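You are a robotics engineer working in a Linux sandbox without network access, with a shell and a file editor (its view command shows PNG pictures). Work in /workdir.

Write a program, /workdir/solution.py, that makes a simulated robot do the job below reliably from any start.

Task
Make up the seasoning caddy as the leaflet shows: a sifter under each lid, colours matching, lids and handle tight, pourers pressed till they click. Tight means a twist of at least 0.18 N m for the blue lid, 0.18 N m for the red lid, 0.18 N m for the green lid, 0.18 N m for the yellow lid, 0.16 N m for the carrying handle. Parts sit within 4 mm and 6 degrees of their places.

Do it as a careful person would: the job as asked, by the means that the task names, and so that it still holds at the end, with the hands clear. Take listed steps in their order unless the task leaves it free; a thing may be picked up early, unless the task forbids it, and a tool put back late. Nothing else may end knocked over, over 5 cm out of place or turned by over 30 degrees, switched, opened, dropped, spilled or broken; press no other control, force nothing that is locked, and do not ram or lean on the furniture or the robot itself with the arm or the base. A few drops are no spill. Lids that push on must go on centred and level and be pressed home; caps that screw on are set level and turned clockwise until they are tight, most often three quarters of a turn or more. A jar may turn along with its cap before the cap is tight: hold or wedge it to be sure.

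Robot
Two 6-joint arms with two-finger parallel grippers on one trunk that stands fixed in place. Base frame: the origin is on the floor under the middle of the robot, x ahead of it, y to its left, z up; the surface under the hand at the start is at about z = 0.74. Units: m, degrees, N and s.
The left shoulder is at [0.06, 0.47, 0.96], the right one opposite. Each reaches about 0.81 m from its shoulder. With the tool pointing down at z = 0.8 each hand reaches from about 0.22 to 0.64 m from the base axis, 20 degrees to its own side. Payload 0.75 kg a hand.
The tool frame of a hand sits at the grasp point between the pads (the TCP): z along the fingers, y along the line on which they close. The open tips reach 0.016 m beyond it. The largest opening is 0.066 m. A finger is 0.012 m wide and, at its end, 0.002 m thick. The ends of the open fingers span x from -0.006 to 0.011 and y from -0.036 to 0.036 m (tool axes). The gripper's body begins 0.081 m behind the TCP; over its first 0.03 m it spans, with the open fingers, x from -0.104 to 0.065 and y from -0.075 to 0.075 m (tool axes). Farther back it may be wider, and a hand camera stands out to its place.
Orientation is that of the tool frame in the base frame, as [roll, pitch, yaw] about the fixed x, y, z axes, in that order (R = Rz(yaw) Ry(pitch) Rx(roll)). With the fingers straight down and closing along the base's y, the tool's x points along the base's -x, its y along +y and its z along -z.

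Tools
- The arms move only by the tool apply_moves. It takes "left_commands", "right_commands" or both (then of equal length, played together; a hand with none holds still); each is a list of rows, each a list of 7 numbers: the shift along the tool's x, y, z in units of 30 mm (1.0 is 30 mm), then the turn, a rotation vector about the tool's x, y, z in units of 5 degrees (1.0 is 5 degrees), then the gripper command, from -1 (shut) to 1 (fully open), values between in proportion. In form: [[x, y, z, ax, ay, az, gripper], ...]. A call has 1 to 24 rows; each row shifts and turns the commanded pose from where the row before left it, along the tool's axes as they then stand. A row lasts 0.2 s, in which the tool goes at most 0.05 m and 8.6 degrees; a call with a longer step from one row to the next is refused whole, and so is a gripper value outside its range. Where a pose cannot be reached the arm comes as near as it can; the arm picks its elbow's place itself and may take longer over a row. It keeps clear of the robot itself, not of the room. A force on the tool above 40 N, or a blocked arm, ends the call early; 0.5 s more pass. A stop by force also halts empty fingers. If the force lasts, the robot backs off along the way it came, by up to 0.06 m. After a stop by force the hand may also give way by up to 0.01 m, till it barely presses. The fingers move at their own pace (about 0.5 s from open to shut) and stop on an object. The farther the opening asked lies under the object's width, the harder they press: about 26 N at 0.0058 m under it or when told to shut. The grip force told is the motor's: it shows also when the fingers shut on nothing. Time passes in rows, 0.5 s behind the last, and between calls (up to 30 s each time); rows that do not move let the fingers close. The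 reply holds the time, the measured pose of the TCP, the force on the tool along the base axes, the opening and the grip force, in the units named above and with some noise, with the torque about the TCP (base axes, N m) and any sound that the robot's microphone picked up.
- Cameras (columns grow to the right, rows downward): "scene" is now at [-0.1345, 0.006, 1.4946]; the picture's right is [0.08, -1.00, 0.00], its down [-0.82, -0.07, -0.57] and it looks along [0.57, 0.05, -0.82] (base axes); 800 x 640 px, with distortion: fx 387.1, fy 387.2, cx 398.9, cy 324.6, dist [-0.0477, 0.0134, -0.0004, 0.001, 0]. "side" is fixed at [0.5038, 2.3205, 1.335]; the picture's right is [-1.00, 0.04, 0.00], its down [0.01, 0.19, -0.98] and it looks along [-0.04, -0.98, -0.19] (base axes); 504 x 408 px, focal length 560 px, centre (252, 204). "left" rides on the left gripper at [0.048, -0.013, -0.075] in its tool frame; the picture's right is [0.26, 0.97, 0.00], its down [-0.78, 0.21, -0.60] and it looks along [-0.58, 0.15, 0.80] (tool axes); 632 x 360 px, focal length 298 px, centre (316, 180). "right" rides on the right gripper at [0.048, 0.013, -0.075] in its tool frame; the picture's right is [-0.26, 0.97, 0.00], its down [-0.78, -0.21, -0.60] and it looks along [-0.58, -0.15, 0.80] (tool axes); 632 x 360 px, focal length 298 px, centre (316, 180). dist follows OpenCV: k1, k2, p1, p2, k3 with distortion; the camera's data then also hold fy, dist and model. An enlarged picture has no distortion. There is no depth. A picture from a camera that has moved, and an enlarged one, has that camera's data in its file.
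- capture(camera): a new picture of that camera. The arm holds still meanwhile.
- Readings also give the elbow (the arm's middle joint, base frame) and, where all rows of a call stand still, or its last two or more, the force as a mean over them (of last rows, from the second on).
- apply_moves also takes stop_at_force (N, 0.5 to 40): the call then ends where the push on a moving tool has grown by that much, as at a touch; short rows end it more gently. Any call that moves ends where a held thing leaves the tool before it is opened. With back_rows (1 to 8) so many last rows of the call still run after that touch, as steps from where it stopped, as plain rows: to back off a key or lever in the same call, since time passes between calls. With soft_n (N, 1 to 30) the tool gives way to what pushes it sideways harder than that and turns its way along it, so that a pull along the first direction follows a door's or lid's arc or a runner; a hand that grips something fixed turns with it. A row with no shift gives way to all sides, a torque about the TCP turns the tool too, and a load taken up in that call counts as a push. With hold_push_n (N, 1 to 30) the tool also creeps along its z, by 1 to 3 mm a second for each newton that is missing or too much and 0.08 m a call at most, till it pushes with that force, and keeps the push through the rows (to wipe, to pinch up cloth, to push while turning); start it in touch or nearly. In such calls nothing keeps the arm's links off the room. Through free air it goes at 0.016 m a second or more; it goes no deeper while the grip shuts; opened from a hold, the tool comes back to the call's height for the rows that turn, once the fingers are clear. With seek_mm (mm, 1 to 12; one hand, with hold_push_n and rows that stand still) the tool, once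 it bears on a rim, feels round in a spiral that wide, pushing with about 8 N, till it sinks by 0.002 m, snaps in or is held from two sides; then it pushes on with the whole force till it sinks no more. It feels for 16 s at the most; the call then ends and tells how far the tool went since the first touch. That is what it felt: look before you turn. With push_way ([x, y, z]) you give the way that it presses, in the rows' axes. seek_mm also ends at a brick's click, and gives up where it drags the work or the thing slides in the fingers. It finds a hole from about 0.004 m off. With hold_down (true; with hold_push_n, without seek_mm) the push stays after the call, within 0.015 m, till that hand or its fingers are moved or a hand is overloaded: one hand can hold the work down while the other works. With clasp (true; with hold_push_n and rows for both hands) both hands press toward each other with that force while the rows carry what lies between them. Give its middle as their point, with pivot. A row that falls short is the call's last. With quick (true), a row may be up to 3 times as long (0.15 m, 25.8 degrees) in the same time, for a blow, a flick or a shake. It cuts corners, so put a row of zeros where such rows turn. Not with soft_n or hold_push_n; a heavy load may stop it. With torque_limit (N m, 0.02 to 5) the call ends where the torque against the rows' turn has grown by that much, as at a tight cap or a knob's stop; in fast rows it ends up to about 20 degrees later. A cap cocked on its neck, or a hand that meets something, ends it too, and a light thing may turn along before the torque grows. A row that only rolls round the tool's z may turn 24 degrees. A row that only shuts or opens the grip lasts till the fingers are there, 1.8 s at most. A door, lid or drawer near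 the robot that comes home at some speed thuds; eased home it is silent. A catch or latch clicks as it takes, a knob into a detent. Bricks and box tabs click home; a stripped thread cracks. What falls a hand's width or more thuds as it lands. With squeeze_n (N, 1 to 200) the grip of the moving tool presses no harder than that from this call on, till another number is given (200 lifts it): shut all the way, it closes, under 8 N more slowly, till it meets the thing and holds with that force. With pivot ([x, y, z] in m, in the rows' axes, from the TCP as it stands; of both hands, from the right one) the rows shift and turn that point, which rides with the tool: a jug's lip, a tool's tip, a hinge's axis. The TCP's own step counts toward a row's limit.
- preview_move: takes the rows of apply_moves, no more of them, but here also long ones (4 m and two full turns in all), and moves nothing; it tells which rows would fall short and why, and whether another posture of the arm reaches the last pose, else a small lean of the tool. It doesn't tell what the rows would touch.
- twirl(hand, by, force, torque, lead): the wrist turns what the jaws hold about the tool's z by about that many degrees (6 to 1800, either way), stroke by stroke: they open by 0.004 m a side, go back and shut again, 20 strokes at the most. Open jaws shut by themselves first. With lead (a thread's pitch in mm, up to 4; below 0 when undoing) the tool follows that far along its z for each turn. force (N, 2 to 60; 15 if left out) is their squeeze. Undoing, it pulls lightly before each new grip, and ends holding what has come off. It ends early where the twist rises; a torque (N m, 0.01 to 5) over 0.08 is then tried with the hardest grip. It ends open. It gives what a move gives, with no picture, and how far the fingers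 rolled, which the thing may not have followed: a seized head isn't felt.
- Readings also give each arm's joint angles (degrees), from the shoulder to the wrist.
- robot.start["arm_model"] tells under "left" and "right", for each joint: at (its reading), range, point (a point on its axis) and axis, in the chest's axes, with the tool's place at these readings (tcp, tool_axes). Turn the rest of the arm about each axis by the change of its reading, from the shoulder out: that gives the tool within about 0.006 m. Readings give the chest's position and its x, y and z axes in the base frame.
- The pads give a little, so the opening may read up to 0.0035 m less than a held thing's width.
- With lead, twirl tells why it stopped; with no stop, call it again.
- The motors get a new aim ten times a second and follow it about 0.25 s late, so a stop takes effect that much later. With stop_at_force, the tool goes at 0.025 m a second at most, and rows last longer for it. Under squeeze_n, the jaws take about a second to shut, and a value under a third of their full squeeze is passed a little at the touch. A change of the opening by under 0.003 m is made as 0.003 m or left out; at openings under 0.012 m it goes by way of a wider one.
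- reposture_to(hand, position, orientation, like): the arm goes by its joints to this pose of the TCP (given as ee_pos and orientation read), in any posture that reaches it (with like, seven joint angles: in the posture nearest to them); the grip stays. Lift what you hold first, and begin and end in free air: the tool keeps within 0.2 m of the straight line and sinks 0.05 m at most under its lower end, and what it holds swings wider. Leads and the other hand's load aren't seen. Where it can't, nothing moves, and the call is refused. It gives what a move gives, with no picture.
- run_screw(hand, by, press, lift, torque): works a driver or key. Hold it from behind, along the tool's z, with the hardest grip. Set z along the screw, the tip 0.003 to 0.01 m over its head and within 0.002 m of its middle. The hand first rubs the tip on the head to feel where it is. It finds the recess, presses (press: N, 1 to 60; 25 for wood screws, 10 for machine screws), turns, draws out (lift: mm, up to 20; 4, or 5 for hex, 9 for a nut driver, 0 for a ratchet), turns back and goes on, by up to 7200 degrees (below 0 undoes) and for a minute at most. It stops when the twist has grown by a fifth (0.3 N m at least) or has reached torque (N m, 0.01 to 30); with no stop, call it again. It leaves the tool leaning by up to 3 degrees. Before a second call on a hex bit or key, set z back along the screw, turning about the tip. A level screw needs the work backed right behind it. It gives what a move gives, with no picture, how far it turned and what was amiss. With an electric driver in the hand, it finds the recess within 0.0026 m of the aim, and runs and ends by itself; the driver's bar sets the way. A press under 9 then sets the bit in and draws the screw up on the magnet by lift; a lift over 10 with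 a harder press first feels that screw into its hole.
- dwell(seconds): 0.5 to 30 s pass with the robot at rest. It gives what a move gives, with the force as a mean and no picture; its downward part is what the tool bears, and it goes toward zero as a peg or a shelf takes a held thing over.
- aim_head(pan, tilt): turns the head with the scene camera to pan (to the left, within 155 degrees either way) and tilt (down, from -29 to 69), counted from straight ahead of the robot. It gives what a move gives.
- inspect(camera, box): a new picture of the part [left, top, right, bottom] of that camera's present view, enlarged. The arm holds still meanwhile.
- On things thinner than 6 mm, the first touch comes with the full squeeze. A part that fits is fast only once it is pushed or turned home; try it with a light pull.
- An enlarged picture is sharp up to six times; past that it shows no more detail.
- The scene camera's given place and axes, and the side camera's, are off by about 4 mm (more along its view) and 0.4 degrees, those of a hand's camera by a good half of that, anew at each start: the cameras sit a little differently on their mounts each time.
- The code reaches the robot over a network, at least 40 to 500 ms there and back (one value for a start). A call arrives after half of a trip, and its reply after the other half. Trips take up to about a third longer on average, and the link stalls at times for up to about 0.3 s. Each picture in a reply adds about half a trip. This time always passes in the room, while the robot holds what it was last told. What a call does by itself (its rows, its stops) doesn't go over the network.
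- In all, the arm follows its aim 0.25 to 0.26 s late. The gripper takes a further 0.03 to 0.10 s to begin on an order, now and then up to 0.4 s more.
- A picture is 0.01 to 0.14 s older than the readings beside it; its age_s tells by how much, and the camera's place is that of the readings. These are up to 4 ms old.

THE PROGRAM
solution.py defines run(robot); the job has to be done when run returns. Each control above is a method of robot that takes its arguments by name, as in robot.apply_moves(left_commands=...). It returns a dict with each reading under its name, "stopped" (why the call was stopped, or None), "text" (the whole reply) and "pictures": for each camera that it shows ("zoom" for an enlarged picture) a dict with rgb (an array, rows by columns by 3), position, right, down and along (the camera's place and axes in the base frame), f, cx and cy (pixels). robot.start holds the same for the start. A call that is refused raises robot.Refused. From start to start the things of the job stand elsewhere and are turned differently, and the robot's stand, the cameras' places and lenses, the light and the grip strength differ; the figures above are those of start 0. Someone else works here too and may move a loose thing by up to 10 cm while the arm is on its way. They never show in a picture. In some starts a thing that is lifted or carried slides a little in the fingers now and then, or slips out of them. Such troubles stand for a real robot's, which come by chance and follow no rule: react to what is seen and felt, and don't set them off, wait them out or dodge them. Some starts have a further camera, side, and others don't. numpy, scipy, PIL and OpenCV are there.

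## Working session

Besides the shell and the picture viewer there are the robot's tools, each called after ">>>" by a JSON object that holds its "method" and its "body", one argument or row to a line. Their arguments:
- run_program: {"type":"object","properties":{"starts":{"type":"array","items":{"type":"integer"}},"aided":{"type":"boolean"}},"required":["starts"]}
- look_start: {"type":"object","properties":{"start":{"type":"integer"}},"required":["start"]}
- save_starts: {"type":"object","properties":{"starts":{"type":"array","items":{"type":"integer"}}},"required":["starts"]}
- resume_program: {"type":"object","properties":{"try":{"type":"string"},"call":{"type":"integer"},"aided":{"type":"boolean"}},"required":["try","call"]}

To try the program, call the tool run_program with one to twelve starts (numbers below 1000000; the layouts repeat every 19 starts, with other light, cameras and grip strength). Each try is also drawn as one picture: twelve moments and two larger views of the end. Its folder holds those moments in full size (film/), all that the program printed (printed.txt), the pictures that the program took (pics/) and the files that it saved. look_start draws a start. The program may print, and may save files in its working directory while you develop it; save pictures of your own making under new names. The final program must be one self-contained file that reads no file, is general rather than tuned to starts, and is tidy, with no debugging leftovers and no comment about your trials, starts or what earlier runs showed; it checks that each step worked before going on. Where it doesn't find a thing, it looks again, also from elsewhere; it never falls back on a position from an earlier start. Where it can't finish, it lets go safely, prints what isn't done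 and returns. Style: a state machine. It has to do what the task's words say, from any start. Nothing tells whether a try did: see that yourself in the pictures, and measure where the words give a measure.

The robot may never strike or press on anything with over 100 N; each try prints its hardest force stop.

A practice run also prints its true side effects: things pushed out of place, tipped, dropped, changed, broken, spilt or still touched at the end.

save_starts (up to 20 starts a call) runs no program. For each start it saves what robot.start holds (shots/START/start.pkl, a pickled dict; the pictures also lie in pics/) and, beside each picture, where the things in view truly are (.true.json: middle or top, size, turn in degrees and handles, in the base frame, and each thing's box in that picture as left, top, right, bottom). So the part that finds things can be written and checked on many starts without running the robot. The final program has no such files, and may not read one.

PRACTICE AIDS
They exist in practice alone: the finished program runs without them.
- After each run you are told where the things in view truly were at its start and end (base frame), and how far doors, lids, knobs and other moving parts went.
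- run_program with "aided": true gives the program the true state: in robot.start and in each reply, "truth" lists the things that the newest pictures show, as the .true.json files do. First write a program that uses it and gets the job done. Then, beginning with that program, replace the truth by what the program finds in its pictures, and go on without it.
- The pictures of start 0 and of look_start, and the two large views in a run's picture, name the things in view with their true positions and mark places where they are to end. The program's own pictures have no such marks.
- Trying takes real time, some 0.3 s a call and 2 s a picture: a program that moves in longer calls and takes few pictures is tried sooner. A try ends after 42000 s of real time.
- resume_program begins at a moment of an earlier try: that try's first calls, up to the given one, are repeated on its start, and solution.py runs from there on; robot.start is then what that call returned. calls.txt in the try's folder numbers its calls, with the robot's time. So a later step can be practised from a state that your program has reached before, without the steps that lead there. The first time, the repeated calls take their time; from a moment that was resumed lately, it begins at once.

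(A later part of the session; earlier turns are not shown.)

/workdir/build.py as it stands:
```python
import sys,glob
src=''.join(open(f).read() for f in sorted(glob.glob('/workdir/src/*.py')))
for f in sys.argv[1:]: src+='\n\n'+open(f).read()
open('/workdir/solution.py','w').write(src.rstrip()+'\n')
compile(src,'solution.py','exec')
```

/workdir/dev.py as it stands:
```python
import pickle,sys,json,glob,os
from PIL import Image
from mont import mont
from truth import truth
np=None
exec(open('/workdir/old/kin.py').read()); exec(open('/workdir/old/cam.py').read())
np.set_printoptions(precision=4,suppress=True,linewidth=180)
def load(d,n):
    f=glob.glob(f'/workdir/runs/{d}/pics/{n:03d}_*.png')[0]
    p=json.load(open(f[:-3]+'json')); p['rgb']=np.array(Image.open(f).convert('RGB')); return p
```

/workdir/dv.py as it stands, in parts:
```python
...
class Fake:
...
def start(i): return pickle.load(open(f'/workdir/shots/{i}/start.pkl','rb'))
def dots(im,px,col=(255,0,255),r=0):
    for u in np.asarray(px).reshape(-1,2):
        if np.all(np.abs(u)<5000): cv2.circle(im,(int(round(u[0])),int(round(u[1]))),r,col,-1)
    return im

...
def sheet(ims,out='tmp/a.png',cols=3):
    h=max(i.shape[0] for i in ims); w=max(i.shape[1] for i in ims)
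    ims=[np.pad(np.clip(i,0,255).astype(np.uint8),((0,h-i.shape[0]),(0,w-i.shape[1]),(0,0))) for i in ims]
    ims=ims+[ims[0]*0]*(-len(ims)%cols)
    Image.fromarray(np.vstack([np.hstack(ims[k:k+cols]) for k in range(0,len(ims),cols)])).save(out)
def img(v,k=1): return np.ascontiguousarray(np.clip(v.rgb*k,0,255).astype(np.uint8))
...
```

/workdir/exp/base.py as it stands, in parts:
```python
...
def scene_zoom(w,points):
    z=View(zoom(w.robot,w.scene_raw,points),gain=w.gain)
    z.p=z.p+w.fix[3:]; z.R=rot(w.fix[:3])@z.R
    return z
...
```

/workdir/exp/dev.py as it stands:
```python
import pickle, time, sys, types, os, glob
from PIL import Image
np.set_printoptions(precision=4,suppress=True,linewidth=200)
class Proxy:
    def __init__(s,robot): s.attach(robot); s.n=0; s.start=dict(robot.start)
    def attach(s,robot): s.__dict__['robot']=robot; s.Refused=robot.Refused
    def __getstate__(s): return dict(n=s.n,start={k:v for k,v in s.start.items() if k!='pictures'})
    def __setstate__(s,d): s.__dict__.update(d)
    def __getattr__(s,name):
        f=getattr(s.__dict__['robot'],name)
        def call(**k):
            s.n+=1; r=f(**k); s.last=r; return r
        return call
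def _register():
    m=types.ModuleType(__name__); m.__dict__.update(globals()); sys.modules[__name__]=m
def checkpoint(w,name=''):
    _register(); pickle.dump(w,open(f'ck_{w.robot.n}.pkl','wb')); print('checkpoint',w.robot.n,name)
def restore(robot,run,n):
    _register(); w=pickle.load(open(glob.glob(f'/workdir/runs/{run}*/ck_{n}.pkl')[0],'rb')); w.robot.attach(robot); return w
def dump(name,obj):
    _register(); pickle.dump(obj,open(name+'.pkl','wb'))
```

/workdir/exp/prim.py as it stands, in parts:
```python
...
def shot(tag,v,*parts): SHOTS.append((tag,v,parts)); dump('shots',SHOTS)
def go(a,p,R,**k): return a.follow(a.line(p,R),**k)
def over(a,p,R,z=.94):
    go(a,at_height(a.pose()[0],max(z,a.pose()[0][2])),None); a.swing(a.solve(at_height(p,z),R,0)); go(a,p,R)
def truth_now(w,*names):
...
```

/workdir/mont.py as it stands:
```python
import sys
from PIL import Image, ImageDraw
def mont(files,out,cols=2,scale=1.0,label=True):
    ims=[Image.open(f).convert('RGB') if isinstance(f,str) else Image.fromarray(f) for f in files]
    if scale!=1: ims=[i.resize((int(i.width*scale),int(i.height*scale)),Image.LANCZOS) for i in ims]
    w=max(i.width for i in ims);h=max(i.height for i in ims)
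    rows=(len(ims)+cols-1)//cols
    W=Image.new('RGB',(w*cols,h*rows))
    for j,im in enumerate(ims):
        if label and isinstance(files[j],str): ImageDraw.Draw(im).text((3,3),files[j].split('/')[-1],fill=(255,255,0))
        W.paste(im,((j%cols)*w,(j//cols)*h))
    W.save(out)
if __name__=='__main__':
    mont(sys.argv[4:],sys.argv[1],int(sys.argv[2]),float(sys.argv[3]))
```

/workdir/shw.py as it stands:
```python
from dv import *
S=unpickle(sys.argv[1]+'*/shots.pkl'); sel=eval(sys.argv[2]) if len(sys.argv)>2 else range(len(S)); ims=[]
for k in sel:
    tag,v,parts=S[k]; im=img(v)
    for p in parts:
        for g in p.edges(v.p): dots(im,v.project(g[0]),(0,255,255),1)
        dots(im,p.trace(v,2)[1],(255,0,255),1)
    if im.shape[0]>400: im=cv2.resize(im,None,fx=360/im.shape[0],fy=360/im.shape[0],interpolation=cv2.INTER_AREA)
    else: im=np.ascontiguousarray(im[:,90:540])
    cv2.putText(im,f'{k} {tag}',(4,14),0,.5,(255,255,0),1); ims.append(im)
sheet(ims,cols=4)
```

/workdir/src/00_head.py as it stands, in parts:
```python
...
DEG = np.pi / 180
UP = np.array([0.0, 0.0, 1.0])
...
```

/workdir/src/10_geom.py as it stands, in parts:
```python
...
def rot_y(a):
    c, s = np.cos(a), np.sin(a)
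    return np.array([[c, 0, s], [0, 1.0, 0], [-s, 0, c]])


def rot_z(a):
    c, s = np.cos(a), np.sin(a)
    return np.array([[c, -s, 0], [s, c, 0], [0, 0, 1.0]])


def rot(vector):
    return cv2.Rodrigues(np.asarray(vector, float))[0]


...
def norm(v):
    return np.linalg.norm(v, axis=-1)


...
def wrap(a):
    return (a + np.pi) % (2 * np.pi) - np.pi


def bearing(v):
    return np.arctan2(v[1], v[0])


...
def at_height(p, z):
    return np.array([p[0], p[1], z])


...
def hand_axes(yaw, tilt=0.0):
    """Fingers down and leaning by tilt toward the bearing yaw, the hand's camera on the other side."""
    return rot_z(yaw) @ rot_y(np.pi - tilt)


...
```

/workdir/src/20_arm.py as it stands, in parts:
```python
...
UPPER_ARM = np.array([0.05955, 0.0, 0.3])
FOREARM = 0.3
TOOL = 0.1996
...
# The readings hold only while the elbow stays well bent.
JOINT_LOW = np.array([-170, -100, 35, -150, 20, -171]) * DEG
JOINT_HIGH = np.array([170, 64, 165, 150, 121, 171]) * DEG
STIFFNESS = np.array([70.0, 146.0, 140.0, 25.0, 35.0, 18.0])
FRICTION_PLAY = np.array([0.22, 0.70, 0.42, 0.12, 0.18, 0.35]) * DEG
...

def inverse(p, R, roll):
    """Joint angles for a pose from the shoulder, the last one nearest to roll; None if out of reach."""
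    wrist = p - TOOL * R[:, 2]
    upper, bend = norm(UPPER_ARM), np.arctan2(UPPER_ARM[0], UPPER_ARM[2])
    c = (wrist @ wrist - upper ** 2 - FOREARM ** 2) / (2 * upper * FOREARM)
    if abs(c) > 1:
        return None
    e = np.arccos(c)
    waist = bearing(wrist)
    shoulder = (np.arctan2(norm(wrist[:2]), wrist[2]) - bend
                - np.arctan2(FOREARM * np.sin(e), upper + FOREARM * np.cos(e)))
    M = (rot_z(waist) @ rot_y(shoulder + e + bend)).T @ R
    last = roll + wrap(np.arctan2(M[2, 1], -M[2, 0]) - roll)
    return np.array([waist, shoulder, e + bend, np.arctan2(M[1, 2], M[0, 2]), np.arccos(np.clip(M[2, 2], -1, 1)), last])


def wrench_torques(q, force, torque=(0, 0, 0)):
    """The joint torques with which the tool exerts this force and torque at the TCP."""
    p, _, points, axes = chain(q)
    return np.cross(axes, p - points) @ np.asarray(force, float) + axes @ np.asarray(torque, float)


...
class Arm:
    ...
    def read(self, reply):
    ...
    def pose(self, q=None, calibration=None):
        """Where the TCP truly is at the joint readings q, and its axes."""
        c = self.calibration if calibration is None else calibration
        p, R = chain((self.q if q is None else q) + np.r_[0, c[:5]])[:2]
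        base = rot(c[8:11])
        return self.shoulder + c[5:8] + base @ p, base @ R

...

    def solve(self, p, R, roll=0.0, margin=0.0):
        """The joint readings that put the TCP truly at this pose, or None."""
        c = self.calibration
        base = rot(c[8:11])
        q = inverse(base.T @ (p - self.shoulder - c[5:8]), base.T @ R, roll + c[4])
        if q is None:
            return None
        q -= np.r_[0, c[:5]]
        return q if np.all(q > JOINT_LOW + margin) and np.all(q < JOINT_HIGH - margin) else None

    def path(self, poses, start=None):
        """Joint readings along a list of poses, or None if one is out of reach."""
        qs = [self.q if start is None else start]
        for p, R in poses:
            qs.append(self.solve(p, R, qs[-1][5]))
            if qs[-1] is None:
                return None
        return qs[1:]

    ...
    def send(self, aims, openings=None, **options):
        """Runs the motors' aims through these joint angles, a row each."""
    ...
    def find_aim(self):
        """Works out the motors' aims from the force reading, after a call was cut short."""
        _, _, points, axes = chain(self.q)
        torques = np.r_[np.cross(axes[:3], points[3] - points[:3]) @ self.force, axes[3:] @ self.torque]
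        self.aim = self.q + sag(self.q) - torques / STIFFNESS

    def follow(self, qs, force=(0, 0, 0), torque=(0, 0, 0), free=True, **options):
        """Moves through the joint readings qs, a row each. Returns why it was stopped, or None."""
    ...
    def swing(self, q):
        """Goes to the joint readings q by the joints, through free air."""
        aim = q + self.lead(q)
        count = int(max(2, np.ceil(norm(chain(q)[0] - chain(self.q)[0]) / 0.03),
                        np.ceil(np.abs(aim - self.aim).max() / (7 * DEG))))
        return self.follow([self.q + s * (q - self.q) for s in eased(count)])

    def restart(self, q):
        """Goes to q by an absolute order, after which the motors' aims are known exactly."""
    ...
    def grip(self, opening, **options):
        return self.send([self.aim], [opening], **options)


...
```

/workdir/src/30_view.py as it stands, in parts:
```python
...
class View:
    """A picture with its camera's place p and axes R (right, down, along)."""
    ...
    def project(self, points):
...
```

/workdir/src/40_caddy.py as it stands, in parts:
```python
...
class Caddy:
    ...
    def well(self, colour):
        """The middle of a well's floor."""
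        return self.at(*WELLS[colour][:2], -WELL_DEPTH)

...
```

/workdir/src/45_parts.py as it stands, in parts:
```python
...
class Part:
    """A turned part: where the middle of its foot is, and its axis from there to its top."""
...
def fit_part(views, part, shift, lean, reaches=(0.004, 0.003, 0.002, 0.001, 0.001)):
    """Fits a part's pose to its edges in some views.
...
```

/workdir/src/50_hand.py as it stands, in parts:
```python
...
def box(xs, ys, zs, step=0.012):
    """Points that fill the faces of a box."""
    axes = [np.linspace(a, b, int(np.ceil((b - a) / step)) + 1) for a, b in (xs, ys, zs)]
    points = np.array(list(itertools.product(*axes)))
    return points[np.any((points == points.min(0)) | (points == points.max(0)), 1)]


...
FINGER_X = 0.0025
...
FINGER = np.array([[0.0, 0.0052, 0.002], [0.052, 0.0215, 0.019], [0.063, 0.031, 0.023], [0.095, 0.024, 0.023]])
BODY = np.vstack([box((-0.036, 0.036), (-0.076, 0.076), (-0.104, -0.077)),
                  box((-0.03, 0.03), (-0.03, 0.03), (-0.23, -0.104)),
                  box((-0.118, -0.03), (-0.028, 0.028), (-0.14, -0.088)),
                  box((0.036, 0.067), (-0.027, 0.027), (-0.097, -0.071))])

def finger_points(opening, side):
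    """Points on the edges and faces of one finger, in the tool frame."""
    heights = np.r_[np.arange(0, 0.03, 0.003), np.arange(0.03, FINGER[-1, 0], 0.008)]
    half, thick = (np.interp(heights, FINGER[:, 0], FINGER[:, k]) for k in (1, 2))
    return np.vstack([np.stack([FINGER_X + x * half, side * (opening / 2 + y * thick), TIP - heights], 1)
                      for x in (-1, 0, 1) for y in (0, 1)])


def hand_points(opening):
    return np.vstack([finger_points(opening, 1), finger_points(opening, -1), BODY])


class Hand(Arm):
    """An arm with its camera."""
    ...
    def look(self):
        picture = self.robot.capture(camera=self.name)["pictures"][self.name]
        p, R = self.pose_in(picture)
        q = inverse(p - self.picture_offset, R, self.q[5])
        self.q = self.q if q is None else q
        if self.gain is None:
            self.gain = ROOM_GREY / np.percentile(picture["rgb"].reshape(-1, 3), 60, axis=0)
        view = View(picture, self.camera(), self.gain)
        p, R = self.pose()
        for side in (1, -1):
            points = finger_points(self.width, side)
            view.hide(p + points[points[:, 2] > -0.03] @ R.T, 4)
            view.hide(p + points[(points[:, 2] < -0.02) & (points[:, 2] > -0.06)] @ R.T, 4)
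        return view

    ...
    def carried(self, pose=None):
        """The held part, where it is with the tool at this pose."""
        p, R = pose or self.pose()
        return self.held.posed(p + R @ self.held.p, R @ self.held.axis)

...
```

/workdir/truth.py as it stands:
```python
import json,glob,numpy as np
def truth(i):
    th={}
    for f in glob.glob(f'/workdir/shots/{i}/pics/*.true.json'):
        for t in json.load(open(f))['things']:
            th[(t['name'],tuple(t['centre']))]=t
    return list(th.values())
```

>>> {"method": "resume_program", "body": {
  "try": "019_start0",
  "call": 268,
  "aided": true
}}

```text
start 0: the program ran to its end; ended at 558 s after 76 calls; force stops 0; side effects: caddy lid3 is still touched; picture: runs/020_start0/film.png
truly, at the start (base frame, m): bamboo caddy middle [0.448, -0.01, 0.761], turned -170.0 degrees; salt jar middle [0.466, 0.286, 0.779], turned 54.0 degrees; sifter middle [0.468, -0.296, 0.749], turned -125.0 degrees; chilli jar middle [0.309, 0.276, 0.775], turned -66.0 degrees; sifter middle [0.37, -0.37, 0.749], turned 69.0 degrees; pepper jar middle [0.398, 0.29, 0.779], turned -90.0 degrees; sifter middle [0.372, -0.442, 0.749], turned 88.0 degrees; cumin jar middle [0.488, 0.375, 0.779], turned -90.0 degrees; sifter middle [0.328, -0.295, 0.745], turned 90.0 degrees; soy cruet middle [0.555, 0.277, 0.796], turned 126.0 degrees; vinegar cruet middle [0.561, 0.371, 0.796], turned -94.0 degrees; toothpick holder middle [0.555, 0.214, 0.774], turned -81.0 degrees; blue lid middle [0.592, -0.358, 0.755], turned -87.0 degrees; red lid middle [0.573, -0.435, 0.755], turned -90.0 degrees; green lid middle [0.488, -0.435, 0.755], turned -90.0 degrees; yellow lid middle [0.515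, -0.372, 0.755], turned 86.0 degrees
truly, at the end (base frame, m): bamboo caddy middle [0.448, -0.01, 0.761], turned -170.0 degrees; salt jar middle [0.466, 0.286, 0.779], turned 54.0 degrees; chilli jar middle [0.309, 0.276, 0.775], turned -66.0 degrees; sifter middle [0.37, -0.37, 0.749], turned 69.0 degrees; pepper jar middle [0.398, 0.29, 0.779], turned -90.0 degrees; sifter middle [0.372, -0.442, 0.749], turned 88.0 degrees; cumin jar middle [0.335, 0.009, 0.787], turned -118.0 degrees; sifter middle [0.328, -0.295, 0.745], turned 90.0 degrees; soy cruet middle [0.555, 0.277, 0.796], turned 126.0 degrees; vinegar cruet middle [0.561, 0.371, 0.796], turned -94.0 degrees; toothpick holder middle [0.555, 0.214, 0.774], turned -81.0 degrees; blue lid middle [0.592, -0.358, 0.755], turned -87.0 degrees; red lid middle [0.573, -0.435, 0.755], turned -90.0 degrees; green lid middle [0.488, -0.435, 0.755], turned -90.0 degrees; yellow lid middle [0.335, 0.009, 0.818], turned -151.0 degrees; black pourer middle [0.438, 0.195, 0.757], turned -103.0 degrees
regrip [-0.6 -1.2 -2.8] 0.0451
0 q6 -140.4 lag 0.66 T [-0.18 -0.08 -0.12] Fz 16.5 [-0.4 -1.4 -3.4] (-170.0, 175.0, 149.0, 0.818) rel -27.0  []
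1 q6 -120.2 lag 0.86 T [-0.25 -0.07 -0.08] Fz 15.7 [ 1.  -1.1 -3.3] (-170.0, 156.0, 128.0, 0.818) rel -28.0  []
2 q6 -100.1 lag 0.36 T [-0.23 -0.08 -0.06] Fz 16.3 [ 0.8 -1.3 -3.4] (-170.0, 137.0, 108.0, 0.818) rel -30.0  []
3 q6 -80.2 lag 0.56 T [-0.21 -0.13 -0.1 ] Fz 17.5 [ 0.7 -0.4 -3.5] (-170.0, 118.0, 88.0, 0.818) rel -30.0  []
4 q6 -60.1 lag 0.76 T [-0.29 -0.06 -0.07] Fz 16.4 [-0.5  0.  -3.6] (-170.0, 99.0, 68.0, 0.818) rel -32.0  []
5 q6 -40.2 lag 0.56 T [-0.21 -0.09 -0.07] Fz 15.6 [-0.8 -0.5 -3.6] (-170.0, 79.0, 49.0, 0.818) rel -30.0  []
6 q6 -20.5 lag 0.76 T [-0.26 -0.1  -0.12] Fz 17.3 [-1.1 -1.1 -3.7] (-170.0, 60.0, 29.0, 0.818) rel -32.0  []
7 q6 -0.2 lag 0.76 T [-0.28 -0.08 -0.07] Fz 16.0 [-1.4 -1.8 -3.8] (-170.0, 40.0, 8.0, 0.818) rel -32.0  []
8 q6 20.1 lag 0.46 T [-0.25 -0.1  -0.07] Fz 17.5 [-1.3 -1.4 -3.8] (-170.0, 20.0, -12.0, 0.818) rel -32.0  []
9 q6 39.3 lag 0.86 T [-0.21 -0.11 -0.14] Fz 16.7 [-1.5 -1.3 -3.9] (-170.0, 1.0, -31.0, 0.818) rel -32.0  []
10 q6 59.7 lag 0.76 T [-0.24 -0.17 -0.09] Fz 15.1 [-1.7 -0.7 -4.1] (-170.0, -19.0, -52.0, 0.818) rel -34.0  []
11 q6 79.5 lag 0.86 T [-0.26 -0.1  -0.09] Fz 18.5 [-1.7 -0.8 -4.2] (-170.0, -38.0, -71.0, 0.818) rel -34.0  []
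12 q6 99.6 lag 0.76 T [-0.24 -0.11 -0.07] Fz 13.9 [-1.5  0.3 -4.1] (-170.0, -58.0, -91.0, 0.818) rel -34.0  []
13 q6 119.8 lag 0.96 T [-0.29 -0.15 -0.08] Fz 16.6 [-1.5  0.6 -4.2] (-170.0, -78.0, -111.0, 0.818) rel -34.0  []
14 q6 139.4 lag 0.96 T [-0.29 -0.11 -0.11] Fz 15.6 [-1.3  0.4 -4.2] (-170.0, -98.0, -131.0, 0.818) rel -34.0  []
15 q6 159.6 lag 0.76 T [-0.3  -0.11 -0.08] Fz 16.0 [-1.2 -0.2 -4.2] (-170.0, -118.0, -151.0, 0.818) rel -34.0  []
```

```bash
cd /workdir && tail -2 runs/020_start0/calls.txt; cat > exp/e13.py <<'E'
def yaws(w):
    T=w.robot.capture(camera='scene')['truth']; g=lambda n:[t for t in T if n in t['name']][0]
    return g('caddy')['yaw'],g('caddy')['centre'][:2],g('cumin')['yaw'],g('cumin')['tilt'],g('yellow lid')['yaw'],g('yellow lid')['centre'][2]
def heard(a): return [l for l in a.reply['text'].split('\n') if not l.startswith(('left','right','t:','chest','head','truth'))]
def regrip(a,p,q6):
    a.grip(.058); R=hand_axes(0); q=a.solve(p+.003*UP,R,0); q[5]=q6; a.swing(q); q=a.solve(p,a.pose(q)[1],q6); a.follow([q]); a.grip(0)
    print('regrip',((a.pose()[0]-p)*1e3).round(1),a.width); return q
def roll(w,a,tag,da=16,**k):
    st=a.send([a.aim+np.r_[0,0,0,0,0,t*DEG] for t in np.arange(2,da+1,2)],**k)
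    T=a.torque@a.pose()[1]; F=a.force; h=heard(a); y=yaws(w)
    print(tag,'T',np.round(T,2),'F',F,'z %.4f'%a.pose()[0][2],y,'rel',wrap((y[4]-y[2])*DEG)//DEG,(st or '')[:30],str(h)[:100],a.width)
def run(robot):
    w=restore(robot,'016',127); 
    a=w.hands['right']; c=a.carried(); p=at_height(w.caddy.well('yellow'),c.p[2]+.0165)
    a.read(robot.start); a.find_aim(); robot=w.robot
    a.grip(.058); go(a,p+.04*UP,None); a.restart(a.solve(p+.04*UP,a.pose()[1],a.q[5]))
    piv=w.caddy.well('yellow')+.0065*UP
    for ax in (0,1):
        q=regrip(a,p,-60*DEG); R0=a.pose(q)[1]; axis=R0[:,ax]; ang=0
        for tilt in (0,3,5,7,9,11,13):
            Rt=rot(axis*tilt*DEG); q=a.solve(piv+Rt@(p-piv),Rt@R0@rot_z(ang*DEG),a.q[5])
            a.follow([q],force=(0,0,-3),free=False); roll(w,a,f'ax{ax} tilt {tilt}',da=12); ang+=12
        a.follow([a.solve(p,R0@rot_z(ang*DEG),a.q[5])],free=False)
    shot('end',a.look())
E
python3 build.py exp/dev.py exp/base.py exp/prim.py exp/e13.py
```

```text
343 557.6 s capture
344 558.0 s capture
```

>>> {"method": "resume_program", "body": {
  "try": "020_start0",
  "call": 342,
  "aided": true
}}

```text
start 0: the program ran to its end; ended at 633 s after 57 calls; force stops 0; side effects: caddy lid3 is still touched; picture: runs/021_start0/film.png
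truly, at the start (base frame, m): bamboo caddy middle [0.448, -0.01, 0.761], turned -170.0 degrees; salt jar middle [0.466, 0.286, 0.779], turned 54.0 degrees; sifter middle [0.468, -0.296, 0.749], turned -125.0 degrees; chilli jar middle [0.309, 0.276, 0.775], turned -66.0 degrees; sifter middle [0.37, -0.37, 0.749], turned 69.0 degrees; pepper jar middle [0.398, 0.29, 0.779], turned -90.0 degrees; sifter middle [0.372, -0.442, 0.749], turned 88.0 degrees; cumin jar middle [0.488, 0.375, 0.779], turned -90.0 degrees; sifter middle [0.328, -0.295, 0.745], turned 90.0 degrees; soy cruet middle [0.555, 0.277, 0.796], turned 126.0 degrees; vinegar cruet middle [0.561, 0.371, 0.796], turned -94.0 degrees; toothpick holder middle [0.555, 0.214, 0.774], turned -81.0 degrees; blue lid middle [0.592, -0.358, 0.755], turned -87.0 degrees; red lid middle [0.573, -0.435, 0.755], turned -90.0 degrees; green lid middle [0.488, -0.435, 0.755], turned -90.0 degrees; yellow lid middle [0.515, -0.372, 0.755], turned 86.0 degrees
truly, at the end (base frame, m): bamboo caddy middle [0.448, -0.01, 0.761], turned -170.0 degrees; salt jar middle [0.466, 0.286, 0.779], turned 54.0 degrees; chilli jar middle [0.309, 0.276, 0.775], turned -66.0 degrees; sifter middle [0.37, -0.37, 0.749], turned 69.0 degrees; pepper jar middle [0.398, 0.29, 0.779], turned -90.0 degrees; sifter middle [0.372, -0.442, 0.749], turned 88.0 degrees; cumin jar middle [0.336, 0.009, 0.788], turned 75.0 degrees; sifter middle [0.328, -0.295, 0.745], turned 90.0 degrees; soy cruet middle [0.555, 0.277, 0.796], turned 126.0 degrees; vinegar cruet middle [0.561, 0.371, 0.796], turned -94.0 degrees; toothpick holder middle [0.555, 0.214, 0.774], turned -81.0 degrees; blue lid middle [0.592, -0.358, 0.755], turned -87.0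 degrees; red lid middle [0.573, -0.435, 0.755], turned -90.0 degrees; green lid middle [0.488, -0.435, 0.755], turned -90.0 degrees; yellow lid middle [0.338, 0.011, 0.82], turned 42.0 degrees; black pourer middle [0.438, 0.195, 0.757], turned -103.0 degrees
regrip [-0.1  0.1 -1.4] 0.0459
ax0 tilt 0 T [-0.01 -0.18 -0.1 ] F [-1.  -2.   0.3] z 0.8268 (-170.0, [0.448, -0.01], -131.0, 0, -164.0, 0.818) rel -34.0  [] 0.0459
ax0 tilt 3 T [-0.15  0.22 -0.14] F [ 5.4 10.   3.7] z 0.8276 (-170.0, [0.448, -0.01], -142.0, 3, -175.0, 0.819) rel -34.0  [] 0.0459
ax0 tilt 5 T [-0.07 -0.04 -0.13] F [2.9 3.5 1.5] z 0.8281 (-170.0, [0.448, -0.01], -155.0, 4, 172.0, 0.82) rel -33.0  [] 0.0459
ax0 tilt 7 T [ 0.14 -0.29 -0.18] F [1.4 2.  0.5] z 0.8285 (-170.0, [0.448, -0.01], -166.0, 6, 161.0, 0.82) rel -33.0  [] 0.0459
ax0 tilt 9 T [-0.02 -0.25 -0.12] F [-0.1 -4.   1.3] z 0.8288 (-170.0, [0.448, -0.01], -179.0, 8, 148.0, 0.821) rel -33.0  [] 0.0459
ax0 tilt 11 T [-0.08 -0.12 -0.07] F [ 0.8 -0.5  2.4] z 0.8293 (-170.0, [0.448, -0.01], 169.0, 10, 136.0, 0.821) rel -34.0  [] 0.0459
ax0 tilt 13 T [ 0.12 -0.17 -0.22] F [3.8 3.7 3.4] z 0.8293 (-170.0, [0.448, -0.01], 157.0, 12, 124.0, 0.821) rel -34.0  [] 0.0459
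regrip [-1.3 -0.7 -1. ] 0.0459
ax1 tilt 0 T [-0.15 -0.09 -0.1 ] F [ -6.  -11.9   6.7] z 0.8269 (-170.0, [0.448, -0.01], 146.0, 0, 113.0, 0.818) rel -34.0  [] 0.0459
ax1 tilt 3 T [-0.19  0.2  -0.19] F [-0.8 -2.5  7.9] z 0.8281 (-170.0, [0.448, -0.01], 134.0, 3, 101.0, 0.819) rel -34.0  [] 0.0459
ax1 tilt 5 T [-0.17  0.1  -0.24] F [-0.1 -4.3  9.3] z 0.8281 (-170.0, [0.448, -0.01], 123.0, 5, 89.0, 0.82) rel -34.0  [] 0.0459
ax1 tilt 7 T [-0.02  0.05 -0.17] F [ -6.  -14.4   7.6] z 0.8285 (-170.0, [0.448, -0.01], 110.0, 7, 77.0, 0.82) rel -34.0  [] 0.0459
ax1 tilt 9 T [-0.1   0.25 -0.17] F [-0.1 -0.5 11. ] z 0.8289 (-170.0, [0.448, -0.01], 98.0, 9, 65.0, 0.821) rel -34.0  [] 0.0459
ax1 tilt 11 T [ 0.    0.22 -0.21] F [-0.7 -2.8  8. ] z 0.8292 (-170.0, [0.448, -0.01], 86.0, 12, 53.0, 0.821) rel -34.0  [] 0.0459
ax1 tilt 13 T [ 0.07 -0.03 -0.19] F [ -6.8 -17.3   7.6] z 0.8290 (-170.0, [0.448, -0.01], 74.0, 14, 41.0, 0.821) rel -34.0  [] 0.0459
```

```bash
cd /workdir && python3 - <<'E'
s=open('exp/e13.py').read()
s=s[:s.index("    piv=")]
s+='''    top=p+(.008+.012)*UP*0; R0=a.pose()[1]; q=a.solve(p+.04*UP,R0,a.q[5]); q[5]=-100*DEG; a.swing(q); R0=a.pose(q)[1]
    for op,forces in ((.020,(10,20,30)),(.037,(10,20,25,30,30))):
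        a.grip(op); R0=a.pose(np.r_[q[:5],a.q[5]])[1]
        for z in (.853,.848,.844,.841): go(a,at_height(p,z),R0,free=z>.847); print(z,a.pose()[0],a.force)
        z=a.pose()[0][2]
        for F in forces:
            q2=a.solve(at_height(p,z),R0,a.q[5]); q2[5]=a.q[5]
            a.follow([q2]*2,force=(0,0,-F),free=False); roll(w,a,f'op {op} F {F}',da=16); print(((a.pose()[0]-p)*1e3).round(1))
        a.follow([q2]*2,free=False); go(a,p+.04*UP,None)
    shot('end',a.look())
'''
open('exp/e14.py','w').write(s)
E
python3 build.py exp/dev.py exp/base.py exp/prim.py exp/e14.py
```

```text
(no output)
```

>>> {"method": "resume_program", "body": {
  "try": "020_start0",
  "call": 342,
  "aided": true
}}

```text
start 0: the program ran to its end; ended at 623 s after 45 calls; force stops 4, the hardest at 49 N; side effects: none; picture: runs/022_start0/film.png
truly, at the start (base frame, m): bamboo caddy middle [0.448, -0.01, 0.761], turned -170.0 degrees; salt jar middle [0.466, 0.286, 0.779], turned 54.0 degrees; sifter middle [0.468, -0.296, 0.749], turned -125.0 degrees; chilli jar middle [0.309, 0.276, 0.775], turned -66.0 degrees; sifter middle [0.37, -0.37, 0.749], turned 69.0 degrees; pepper jar middle [0.398, 0.29, 0.779], turned -90.0 degrees; sifter middle [0.372, -0.442, 0.749], turned 88.0 degrees; cumin jar middle [0.488, 0.375, 0.779], turned -90.0 degrees; sifter middle [0.328, -0.295, 0.745], turned 90.0 degrees; soy cruet middle [0.555, 0.277, 0.796], turned 126.0 degrees; vinegar cruet middle [0.561, 0.371, 0.796], turned -94.0 degrees; toothpick holder middle [0.555, 0.214, 0.774], turned -81.0 degrees; blue lid middle [0.592, -0.358, 0.755], turned -87.0 degrees; red lid middle [0.573, -0.435, 0.755], turned -90.0 degrees; green lid middle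 [0.488, -0.435, 0.755], turned -90.0 degrees; yellow lid middle [0.515, -0.372, 0.755], turned 86.0 degrees
truly, at the end (base frame, m): bamboo caddy middle [0.448, -0.01, 0.761], turned -170.0 degrees; salt jar middle [0.466, 0.286, 0.779], turned 54.0 degrees; chilli jar middle [0.309, 0.276, 0.775], turned -66.0 degrees; sifter middle [0.37, -0.37, 0.749], turned 69.0 degrees; pepper jar middle [0.398, 0.29, 0.779], turned -90.0 degrees; sifter middle [0.372, -0.442, 0.749], turned 88.0 degrees; cumin jar middle [0.337, 0.009, 0.787], turned -152.0 degrees; sifter middle [0.328, -0.295, 0.745], turned 90.0 degrees; soy cruet middle [0.555, 0.277, 0.796], turned 126.0 degrees; vinegar cruet middle [0.561, 0.371, 0.796], turned -94.0 degrees; toothpick holder middle [0.555, 0.214, 0.774], turned -81.0 degrees; blue lid middle [0.592, -0.358, 0.755], turned -87.0 degrees; red lid middle [0.573, -0.435, 0.755], turned -90.0 degrees; green lid middle [0.488, -0.435, 0.755], turned -90.0 degrees; yellow lid middle [0.337, 0.009, 0.818], turned 173.0 degrees; black pourer middle [0.438, 0.195, 0.757], turned -103.0 degrees
0.853 [0.3288 0.0083 0.852 ] [1.7 2.5 2.7]
0.848 [0.3289 0.009  0.8477] [ -7.4 -13.5   2.4]
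0.844 [0.3302 0.0107 0.8468] [2.4 7.  8.7]
0.841 [0.3305 0.0111 0.8467] [ 3.5  7.  11.5]
op 0.02 F 10 T [-0.21  0.   -0.11] F [ 6.6  9.9 14.2] z 0.8473 (-170.0, [0.448, -0.01], -124.0, 2, -158.0, 0.819) rel -34.0  [] 0.0196
[ 1.2 -2.5 19.1]
op 0.02 F 20 T [-0.45  0.06 -0.13] F [-2.7 -5.9 32. ] z 0.8465 (-170.0, [0.448, -0.01], -127.0, 0, -161.0, 0.818) rel -34.0  [] 0.0189
[ 5.3 -2.5 18.4]
op 0.02 F 30 T [-0.13  0.07 -0.15] F [1.4 0.9 2.2] z 0.8474 (-170.0, [0.448, -0.01], -127.0, 1, -161.0, 0.818) rel -34.0  ['stops so far: 1, the hardest at 49 N'] 0.02
[ 7.9 -2.4 19.2]
0.853 [0.3272 0.0101 0.8538] [0.7 1.9 3.3]
0.848 [0.3271 0.0099 0.8495] [-0.1  1.5  3.2]
0.844 [0.3271 0.0098 0.8481] [-5.1 -9.7  6.2]
0.841 [0.327  0.0101 0.8479] [ -6.7 -10.8   8.6]
op 0.037 F 10 T [-0.38  0.06 -0.14] F [-1.6 -7.1 17.4] z 0.8469 (-170.0, [0.448, -0.01], -130.0, 1, -163.0, 0.818) rel -34.0  ['stops so far: 1, the hardest at 49 N'] 0.037
[ 1.  -1.5 18.8]
op 0.037 F 20 T [-0.38  0.29 -0.21] F [ 3.3  0.9 27.4] z 0.8469 (-170.0, [0.448, -0.01], -138.0, 3, -172.0, 0.819) rel -34.0  ['stops so far: 1, the hardest at 49 N'] 0.0363
[ 0.4 -5.2 18.8]
op 0.037 F 25 T [-0.09  0.17  0.11] F [2.  4.4 3.8] z 0.8468 (-170.0, [0.448, -0.01], -142.0, 1, -177.0, 0.818) rel -36.0 stopped in row 8 (right hand): ['stops so far: 2, the hardest at 49 N', 'stopped in row 8 (right hand): the force on the tool passe 0.0374
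[ 3.9 -7.  18.6]
op 0.037 F 30 T [-0.02 -0.07 -0.09] F [-3.7 -5.8  0.8] z 0.8472 (-170.0, [0.448, -0.01], -144.0, 0, -179.0, 0.818) rel -36.0  ['stops so far: 3, the hardest at 49 N'] 0.0374
[ 1.7 -8.6 19.1]
op 0.037 F 30 T [ 0.05 -0.12 -0.15] F [ 1.3  1.7 -0.6] z 0.8465 (-170.0, [0.448, -0.01], -152.0, 0, 173.0, 0.818) rel -36.0  ['stops so far: 4, the hardest at 49 N'] 0.0374
[ 1.4 -8.  18.4]
```

```bash
cd /workdir && python3 - <<'E'
from dv import *
ims=[]
for i in (0,3):
    s=start(i)
    if 'side' not in s['pictures']: continue
    v=View(s['pictures']['side']); h=Hand(Fake(s),'left'); p,R=h.pose()
    c=v.project(p+.08*UP); k=6; M=np.array([[k,0,300-k*c[0]],[0,k,300-k*c[1]]])
    im=cv2.warpAffine(img(v),M,(600,600),flags=cv2.INTER_CUBIC); ims.append(im.copy())
    dots(im,v.project(p+hand_points(.066)@R.T)*k+M[:,2],(255,0,255),1); ims.append(im)
sheet(ims[:2],cols=2)
print(os.listdir('runs/022_start0/film'))
E
```

```text
['09_616s.png', '00_556s.png', '05_603s.png', '08_616s.png', '11_623s.png', '02_588s.png', '10_620s.png', '03_588s.png', '01_583s.png', '04_592s.png', '07_612s.png', '06_607s.png']
```

View /workdir/tmp/a.png

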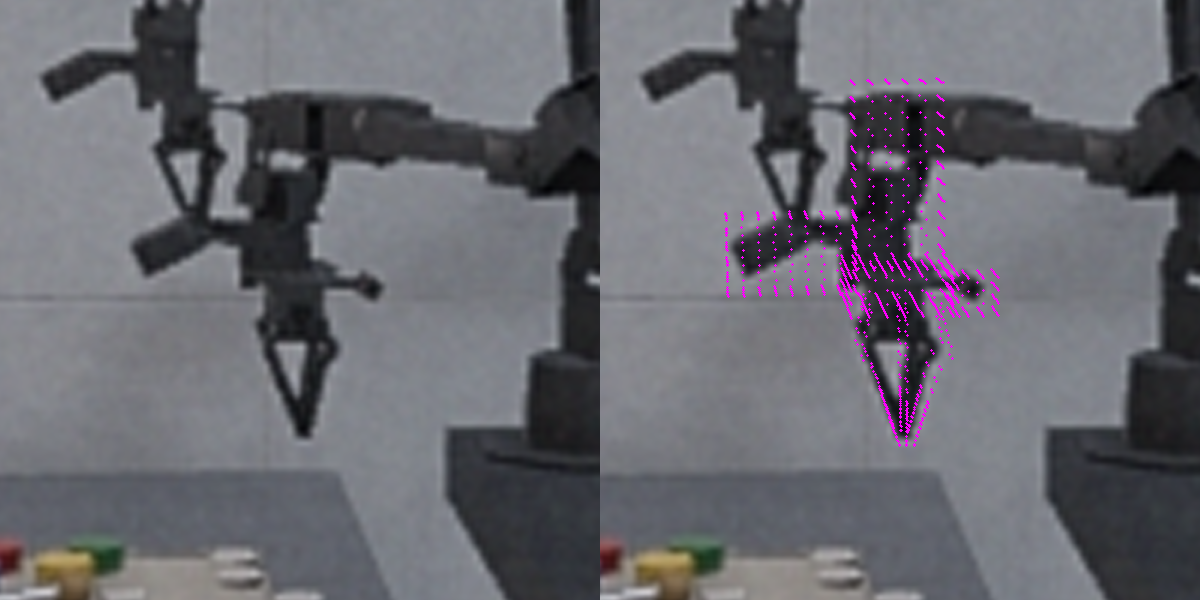

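```bash
cd /workdir
python3 - <<'E'
import re
s=open('/workdir/src/50_hand.py').read()
a=s.index('BODY = np.vstack'); b=s.index('def finger_points')
s=s[:a]+'''BODY = np.vstack([box((-0.024, 0.024), (-0.076, 0.076), (-0.104, -0.077)),
                  box((-0.035, 0.03), (-0.032, 0.032), (-0.23, -0.104)),
                  box((-0.037, 0.027), (-0.024, 0.024), (-0.014, 0.014)) @ rot_y(-27 * DEG) + [-0.072, 0, -0.126],
                  box((0.024, 0.066), (-0.026, 0.026), (-0.097, -0.071))])


'''+s[b:]
open('/workdir/src/50_hand.py','w').write(s)
s=open('/workdir/src/20_arm.py').read()
a=s.index('def inverse'); b=s.index('def wrench_torques')
s=s[:a]+'''def inverse(p, R, near):
    """Joint angles for a pose from the shoulder, with the wrist bent and rolled as in near; None if out of reach."""
    wrist = p - TOOL * R[:, 2]
    upper, bend = norm(UPPER_ARM), np.arctan2(UPPER_ARM[0], UPPER_ARM[2])
    c = (wrist @ wrist - upper ** 2 - FOREARM ** 2) / (2 * upper * FOREARM)
    if abs(c) > 1:
        return None
    e = np.arccos(c)
    waist = bearing(wrist)
    shoulder = (np.arctan2(norm(wrist[:2]), wrist[2]) - bend
                - np.arctan2(FOREARM * np.sin(e), upper + FOREARM * np.cos(e)))
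    M = (rot_z(waist) @ rot_y(shoulder + e + bend)).T @ R
    way = 1.0 if near[4] > 0 else -1.0
    return np.array([waist, shoulder, e + bend, np.arctan2(way * M[1, 2], way * M[0, 2]),
                     way * np.arccos(np.clip(M[2, 2], -1, 1)),
                     near[5] + wrap(np.arctan2(way * M[2, 1], -way * M[2, 0]) - near[5])])


'''+s[b:]
s=s.replace('''    def solve(self, p, R, roll=0.0, margin=0.0):
        """The joint readings that put the TCP truly at this pose, or None."""''','''    def solve(self, p, R, near=WRIST_DOWN, margin=0.0):
        """The joint readings that put the TCP truly at this pose, the wrist as in near; or None."""''')
s=s.replace("base.T @ R, roll + c[4])","base.T @ R, near + np.r_[0, c[:5]])")
s=s.replace("return q if np.all(q > JOINT_LOW + margin) and np.all(q < JOINT_HIGH - margin) else None","within = np.all(q > JOINT_LOW + margin) and np.all(q < JOINT_HIGH - margin)\n        return q if within and abs(q[4]) > LEAST_BEND + margin else None")
s=s.replace("self.solve(p, R, qs[-1][5])","self.solve(p, R, qs[-1])")
s=s.replace("JOINT_LOW = np.array([-170, -100, 35, -150, 20, -171]) * DEG","JOINT_LOW = np.array([-170, -100, 35, -150, -100, -171]) * DEG")
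s=s.replace("STIFFNESS =","LEAST_BEND = 18 * DEG\nWRIST_DOWN, WRIST_UP = np.array([[0, 0, 0, 0, 1.0, 0], [0, 0, 0, 0, -1.0, 0]])\nSTIFFNESS =",1)
open('/workdir/src/20_arm.py','w').write(s)
s=open('/workdir/src/50_hand.py').read()
s=s.replace("R, self.q[5])","R, self.q)")
open('/workdir/src/50_hand.py','w').write(s)
s=open('/workdir/exp/prim.py').read()
s=s.replace("a.solve(at_height(p,z),R,0)","a.solve(at_height(p,z),R)")
open('/workdir/exp/prim.py','w').write(s)
E
python3 - <<'E'
from dv import *
from scipy.spatial import cKDTree
s=start(0); print({k:s['arm_model']['left'][k] for k in('range',)})
m=BODY[(BODY[:,0]<-.04)]; print(m[m[:,2].argmax()],m[m[:,0].argmin()])
L=Hand(Fake(s),'left'); Rr=Hand(Fake(s),'right')
J=np.array([.335,.009,0])
for th in (55,60,65,70,75):
    R=hand_axes(-100*DEG,th*DEG); p=at_height(J,.795)-R@[FINGER_X,0,.009]; A=p+hand_points(.056)@R.T; t=cKDTree(A)
    out=[]
    for yaw in range(0,360,20):
        R2=hand_axes((-100+yaw)*DEG); B=at_height(J,.829)+hand_points(.056)@R2.T; out.append(int(1e3*t.query(B)[0].min()))
    print(th,'low %.3f'%A[:,2].min(),'cam low %.3f'%(p+BODY@R.T)[:,2].min(),out,[None if q is None else (q/DEG).round() for q in (L.solve(p,R),L.solve(p,R,WRIST_UP))])
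E
```

```text
{'range': [[-175.0, 175.0], [-104.0, 70.0], [0.0, 0.0], [2.0, 178.0], [-175.0, 175.0], [-105.0, 126.0], [-175.0, 175.0]]}
[-0.0986 -0.024  -0.0967] [-0.1113 -0.024  -0.1217]
55 low 0.787 cam low 0.789 [1, 1, 1, 1, 1, 1, 2, 0, 0, 2, 0, 0, 2, 1, 1, 1, 1, 1] [array([-44.,  40., 102., -90.,  43., 131.]), array([-44.,  40., 102.,  90., -43., -49.])]
60 low 0.780 cam low 0.780 [1, 1, 1, 2, 2, 2, 1, 0, 1, 0, 1, 0, 1, 2, 2, 2, 1, 1] [array([-43.,  41., 103., -97.,  47., 138.]), array([-43.,  41., 103.,  83., -47., -42.])]
65 low 0.771 cam low 0.771 [1, 0, 2, 3, 3, 3, 3, 1, 1, 2, 1, 1, 3, 3, 3, 3, 2, 0] [array([ -42.,   43.,  103., -102.,   52.,  144.]), array([-42.,  43., 103.,  78., -52., -36.])]
70 low 0.763 cam low 0.763 [2, 1, 2, 3, 1, 1, 2, 1, 1, 1, 1, 1, 2, 1, 1, 3, 2, 1] [array([ -41.,   46.,  104., -107.,   57.,  149.]), array([-41.,  46., 104.,  73., -57., -31.])]
75 low 0.754 cam low 0.754 [4, 1, 2, 6, 4, 4, 4, 1, 1, 1, 1, 1, 4, 4, 4, 6, 2, 1] [array([ -40.,   48.,  103., -110.,   63.,  152.]), array([-40.,  48., 103.,  70., -63., -28.])]
```

```bash
cd /workdir && python3 - <<'E'
s=open('exp/e13.py').read()
s=s[:s.index("def regrip")]
s+='''def run(robot):
    w=restore(robot,'016',127); 
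    a=w.hands['right']; b=w.hands['left']; foot=w.caddy.well('yellow')
    a.read(robot.start); a.find_aim(); robot=w.robot; a.held=None
    a.grip(.06); go(a,at_height(foot,.89),None); 
    G=np.array([FINGER_X,0,.009]); Ra=hand_axes(95*DEG,45*DEG); pa=foot+.066*UP-Ra@G
    a.restart(a.solve(pa-.07*Ra[:,2]+.02*UP,Ra))
    Rb=hand_axes(-100*DEG,62*DEG); pb=foot+.04*UP-Rb@G; b.opening=.06
    b.swing(b.solve(pb-.07*Rb[:,2]+.1*UP,Rb)); go(b,pb-.05*Rb[:,2],Rb)
    jar=Part('jar','yellow',foot); lid=Part('lid','yellow',foot+.0545*UP)
    for h in (a,b):
        v=h.look(); f,sh,n=fit_part([v],jar,np.diag([.003,.003,.002]),np.eye(3)*.001); g,sh2,n2=fit_part([v],lid,np.diag([.003,.003,.002]),np.eye(3)*.001); shot(h.name,v,f,g); print(h.name,(f.p-foot)*1e3,sh,n,(g.p-foot)*1e3,sh2,n2)
    go(b,pb-.015*Rb[:,2],Rb); go(b,pb,Rb); print('b err',(b.pose()[0]-pb)*1e3); shot('b at',b.look(),jar); b.grip(0); print(b.width,yaws(w))
    go(a,pa-.015*Ra[:,2],Ra); go(a,pa,Ra); print('a err',(a.pose()[0]-pa)*1e3); shot('a at',a.look(),lid); a.grip(0); print(a.width,yaws(w))
    checkpoint(w,'both hold')
    for k in range(1,11):
        Rt=rot_z(-5*k*DEG); c=foot+.066*UP
        st=go(a,c+Rt@(pa-c),Rt@Ra,free=False); y=yaws(w)
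        print(k*5,'Ta',a.torque,'Tb',b.torque,'F',a.force,y,'rel',wrap((y[4]-y[2])*DEG)//DEG,(st or '')[:30],str(heard(a))[:100],a.width)
    shot('scene',scene_zoom(w,foot+box((-.15,.15),(-.15,.15),(0,.2),1)))
'''
open('exp/e15.py','w').write(s)
E
python3 build.py exp/dev.py exp/base.py exp/prim.py exp/e15.py
```

```text
(no output)
```

>>> {"method": "resume_program", "body": {
  "try": "020_start0",
  "call": 342,
  "aided": true
}}

```text
start 0: the program crashed; ended at 588 s after 22 calls; force stops 0; side effects: caddy jar3 is still touched; caddy lid3 is still touched; picture: runs/023_start0/film.png
truly, at the start (base frame, m): bamboo caddy middle [0.448, -0.01, 0.761], turned -170.0 degrees; salt jar middle [0.466, 0.286, 0.779], turned 54.0 degrees; sifter middle [0.468, -0.296, 0.749], turned -125.0 degrees; chilli jar middle [0.309, 0.276, 0.775], turned -66.0 degrees; sifter middle [0.37, -0.37, 0.749], turned 69.0 degrees; pepper jar middle [0.398, 0.29, 0.779], turned -90.0 degrees; sifter middle [0.372, -0.442, 0.749], turned 88.0 degrees; cumin jar middle [0.488, 0.375, 0.779], turned -90.0 degrees; sifter middle [0.328, -0.295, 0.745], turned 90.0 degrees; soy cruet middle [0.555, 0.277, 0.796], turned 126.0 degrees; vinegar cruet middle [0.561, 0.371, 0.796], turned -94.0 degrees; toothpick holder middle [0.555, 0.214, 0.774], turned -81.0 degrees; blue lid middle [0.592, -0.358, 0.755], turned -87.0 degrees; red lid middle [0.573, -0.435, 0.755], turned -90.0 degrees; green lid middle [0.488, -0.435, 0.755], turned -90.0 degrees; yellow lid middle [0.515, -0.372, 0.755], turned 86.0 degrees
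truly, at the end (base frame, m): bamboo caddy middle [0.45, -0.01, 0.761], turned -171.0 degrees; salt jar middle [0.466, 0.286, 0.779], turned 54.0 degrees; chilli jar middle [0.309, 0.276, 0.775], turned -66.0 degrees; sifter middle [0.37, -0.37, 0.749], turned 69.0 degrees; pepper jar middle [0.398, 0.29, 0.779], turned -90.0 degrees; sifter middle [0.372, -0.442, 0.749], turned 88.0 degrees; cumin jar middle [0.338, 0.01, 0.787], turned -118.0 degrees; sifter middle [0.328, -0.295, 0.745], turned 90.0 degrees; soy cruet middle [0.555, 0.277, 0.796], turned 126.0 degrees; vinegar cruet middle [0.561, 0.371, 0.796], turned -94.0 degrees; toothpick holder middle [0.555, 0.214, 0.774], turned -81.0 degrees; blue lid middle [0.592, -0.358, 0.755], turned -87.0 degrees; red lid middle [0.573, -0.435, 0.755], turned -90.0 degrees; green lid middle [0.488, -0.435, 0.755], turned -90.0 degrees; yellow lid middle [0.337, 0.01, 0.818], turned -153.0 degrees; black pourer middle [0.438, 0.195, 0.757], turned -103.0 degrees
right [-1.9184  0.0616 -0.125 ] 0.06666666666666667 2 [-0.9124 -0.1582 53.5884] 1.0 52
left [-0.9373 -5.0789 -0.2286] 0.734375 47 [-0.8402 -0.763  53.4414] 0.7166666666666667 43
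b err [-1.0749  0.7102 -0.5258]
0.0448 (-170.0, [0.448, -0.01], -118.0, 0, -151.0, 0.818)
a err [ 3.0344 -3.0498 -0.6597]
0.0459 (-171.0, [0.45, -0.01], -118.0, 0, -151.0, 0.818)
checkpoint 145 both hold
5 Ta [-0.06 -0.08  0.66] Tb [-0.04  0.13 -0.11] F [ 5.9  0.9 -1.3] (-171.0, [0.45, -0.01], -118.0, 0, -152.0, 0.818) rel -34.0  [] 0.0459
10 Ta [0.05 0.   0.66] Tb [-0.04  0.13 -0.11] F [ 7.3  4.9 -4.8] (-171.0, [0.45, -0.01], -118.0, 0, -153.0, 0.818) rel -36.0  [] 0.0455
Traceback (most recent call last):
  File "solution.py", line 976, in run
    st=go(a,c+Rt@(pa-c),Rt@Ra,free=False); y=yaws(w)
  File "solution.py", line 924, in go
    def go(a,p,R,**k): return a.follow(a.line(p,R),**k)
                              ~~~~~~~~^^^^^^^^^^^^^^^^^
  File "solution.py", line 285, in follow
TypeError: 'NoneType' object is not iterable
```

```bash
cd /workdir && python3 shw.py 023 && ls runs/023_start0/film && python3 - <<'E'
from dv import *
a=np.array(Image.open('tmp/a.png')); f=sorted(glob.glob('runs/023_start0/film/*'))[-1]; b=np.array(Image.open(f).convert('RGB')); print(a.shape,b.shape)
b=cv2.resize(b,None,fx=.9,fy=.9,interpolation=cv2.INTER_AREA); a=cv2.resize(a,None,fx=.7,fy=.7,interpolation=cv2.INTER_AREA)
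W=max(a.shape[1],b.shape[1]); Image.fromarray(np.vstack([np.pad(x,((0,0),(0,W-x.shape[1]),(0,0))) for x in(a,b)])).save('tmp/a.png')
E
```

```text
00_556s.png
01_556s.png
02_580s.png
03_580s.png
04_585s.png
05_585s.png
06_586s.png
07_586s.png
08_588s.png
09_588s.png
10_588s.png
11_588s.png
(360, 1800, 3) (400, 640, 3)
```

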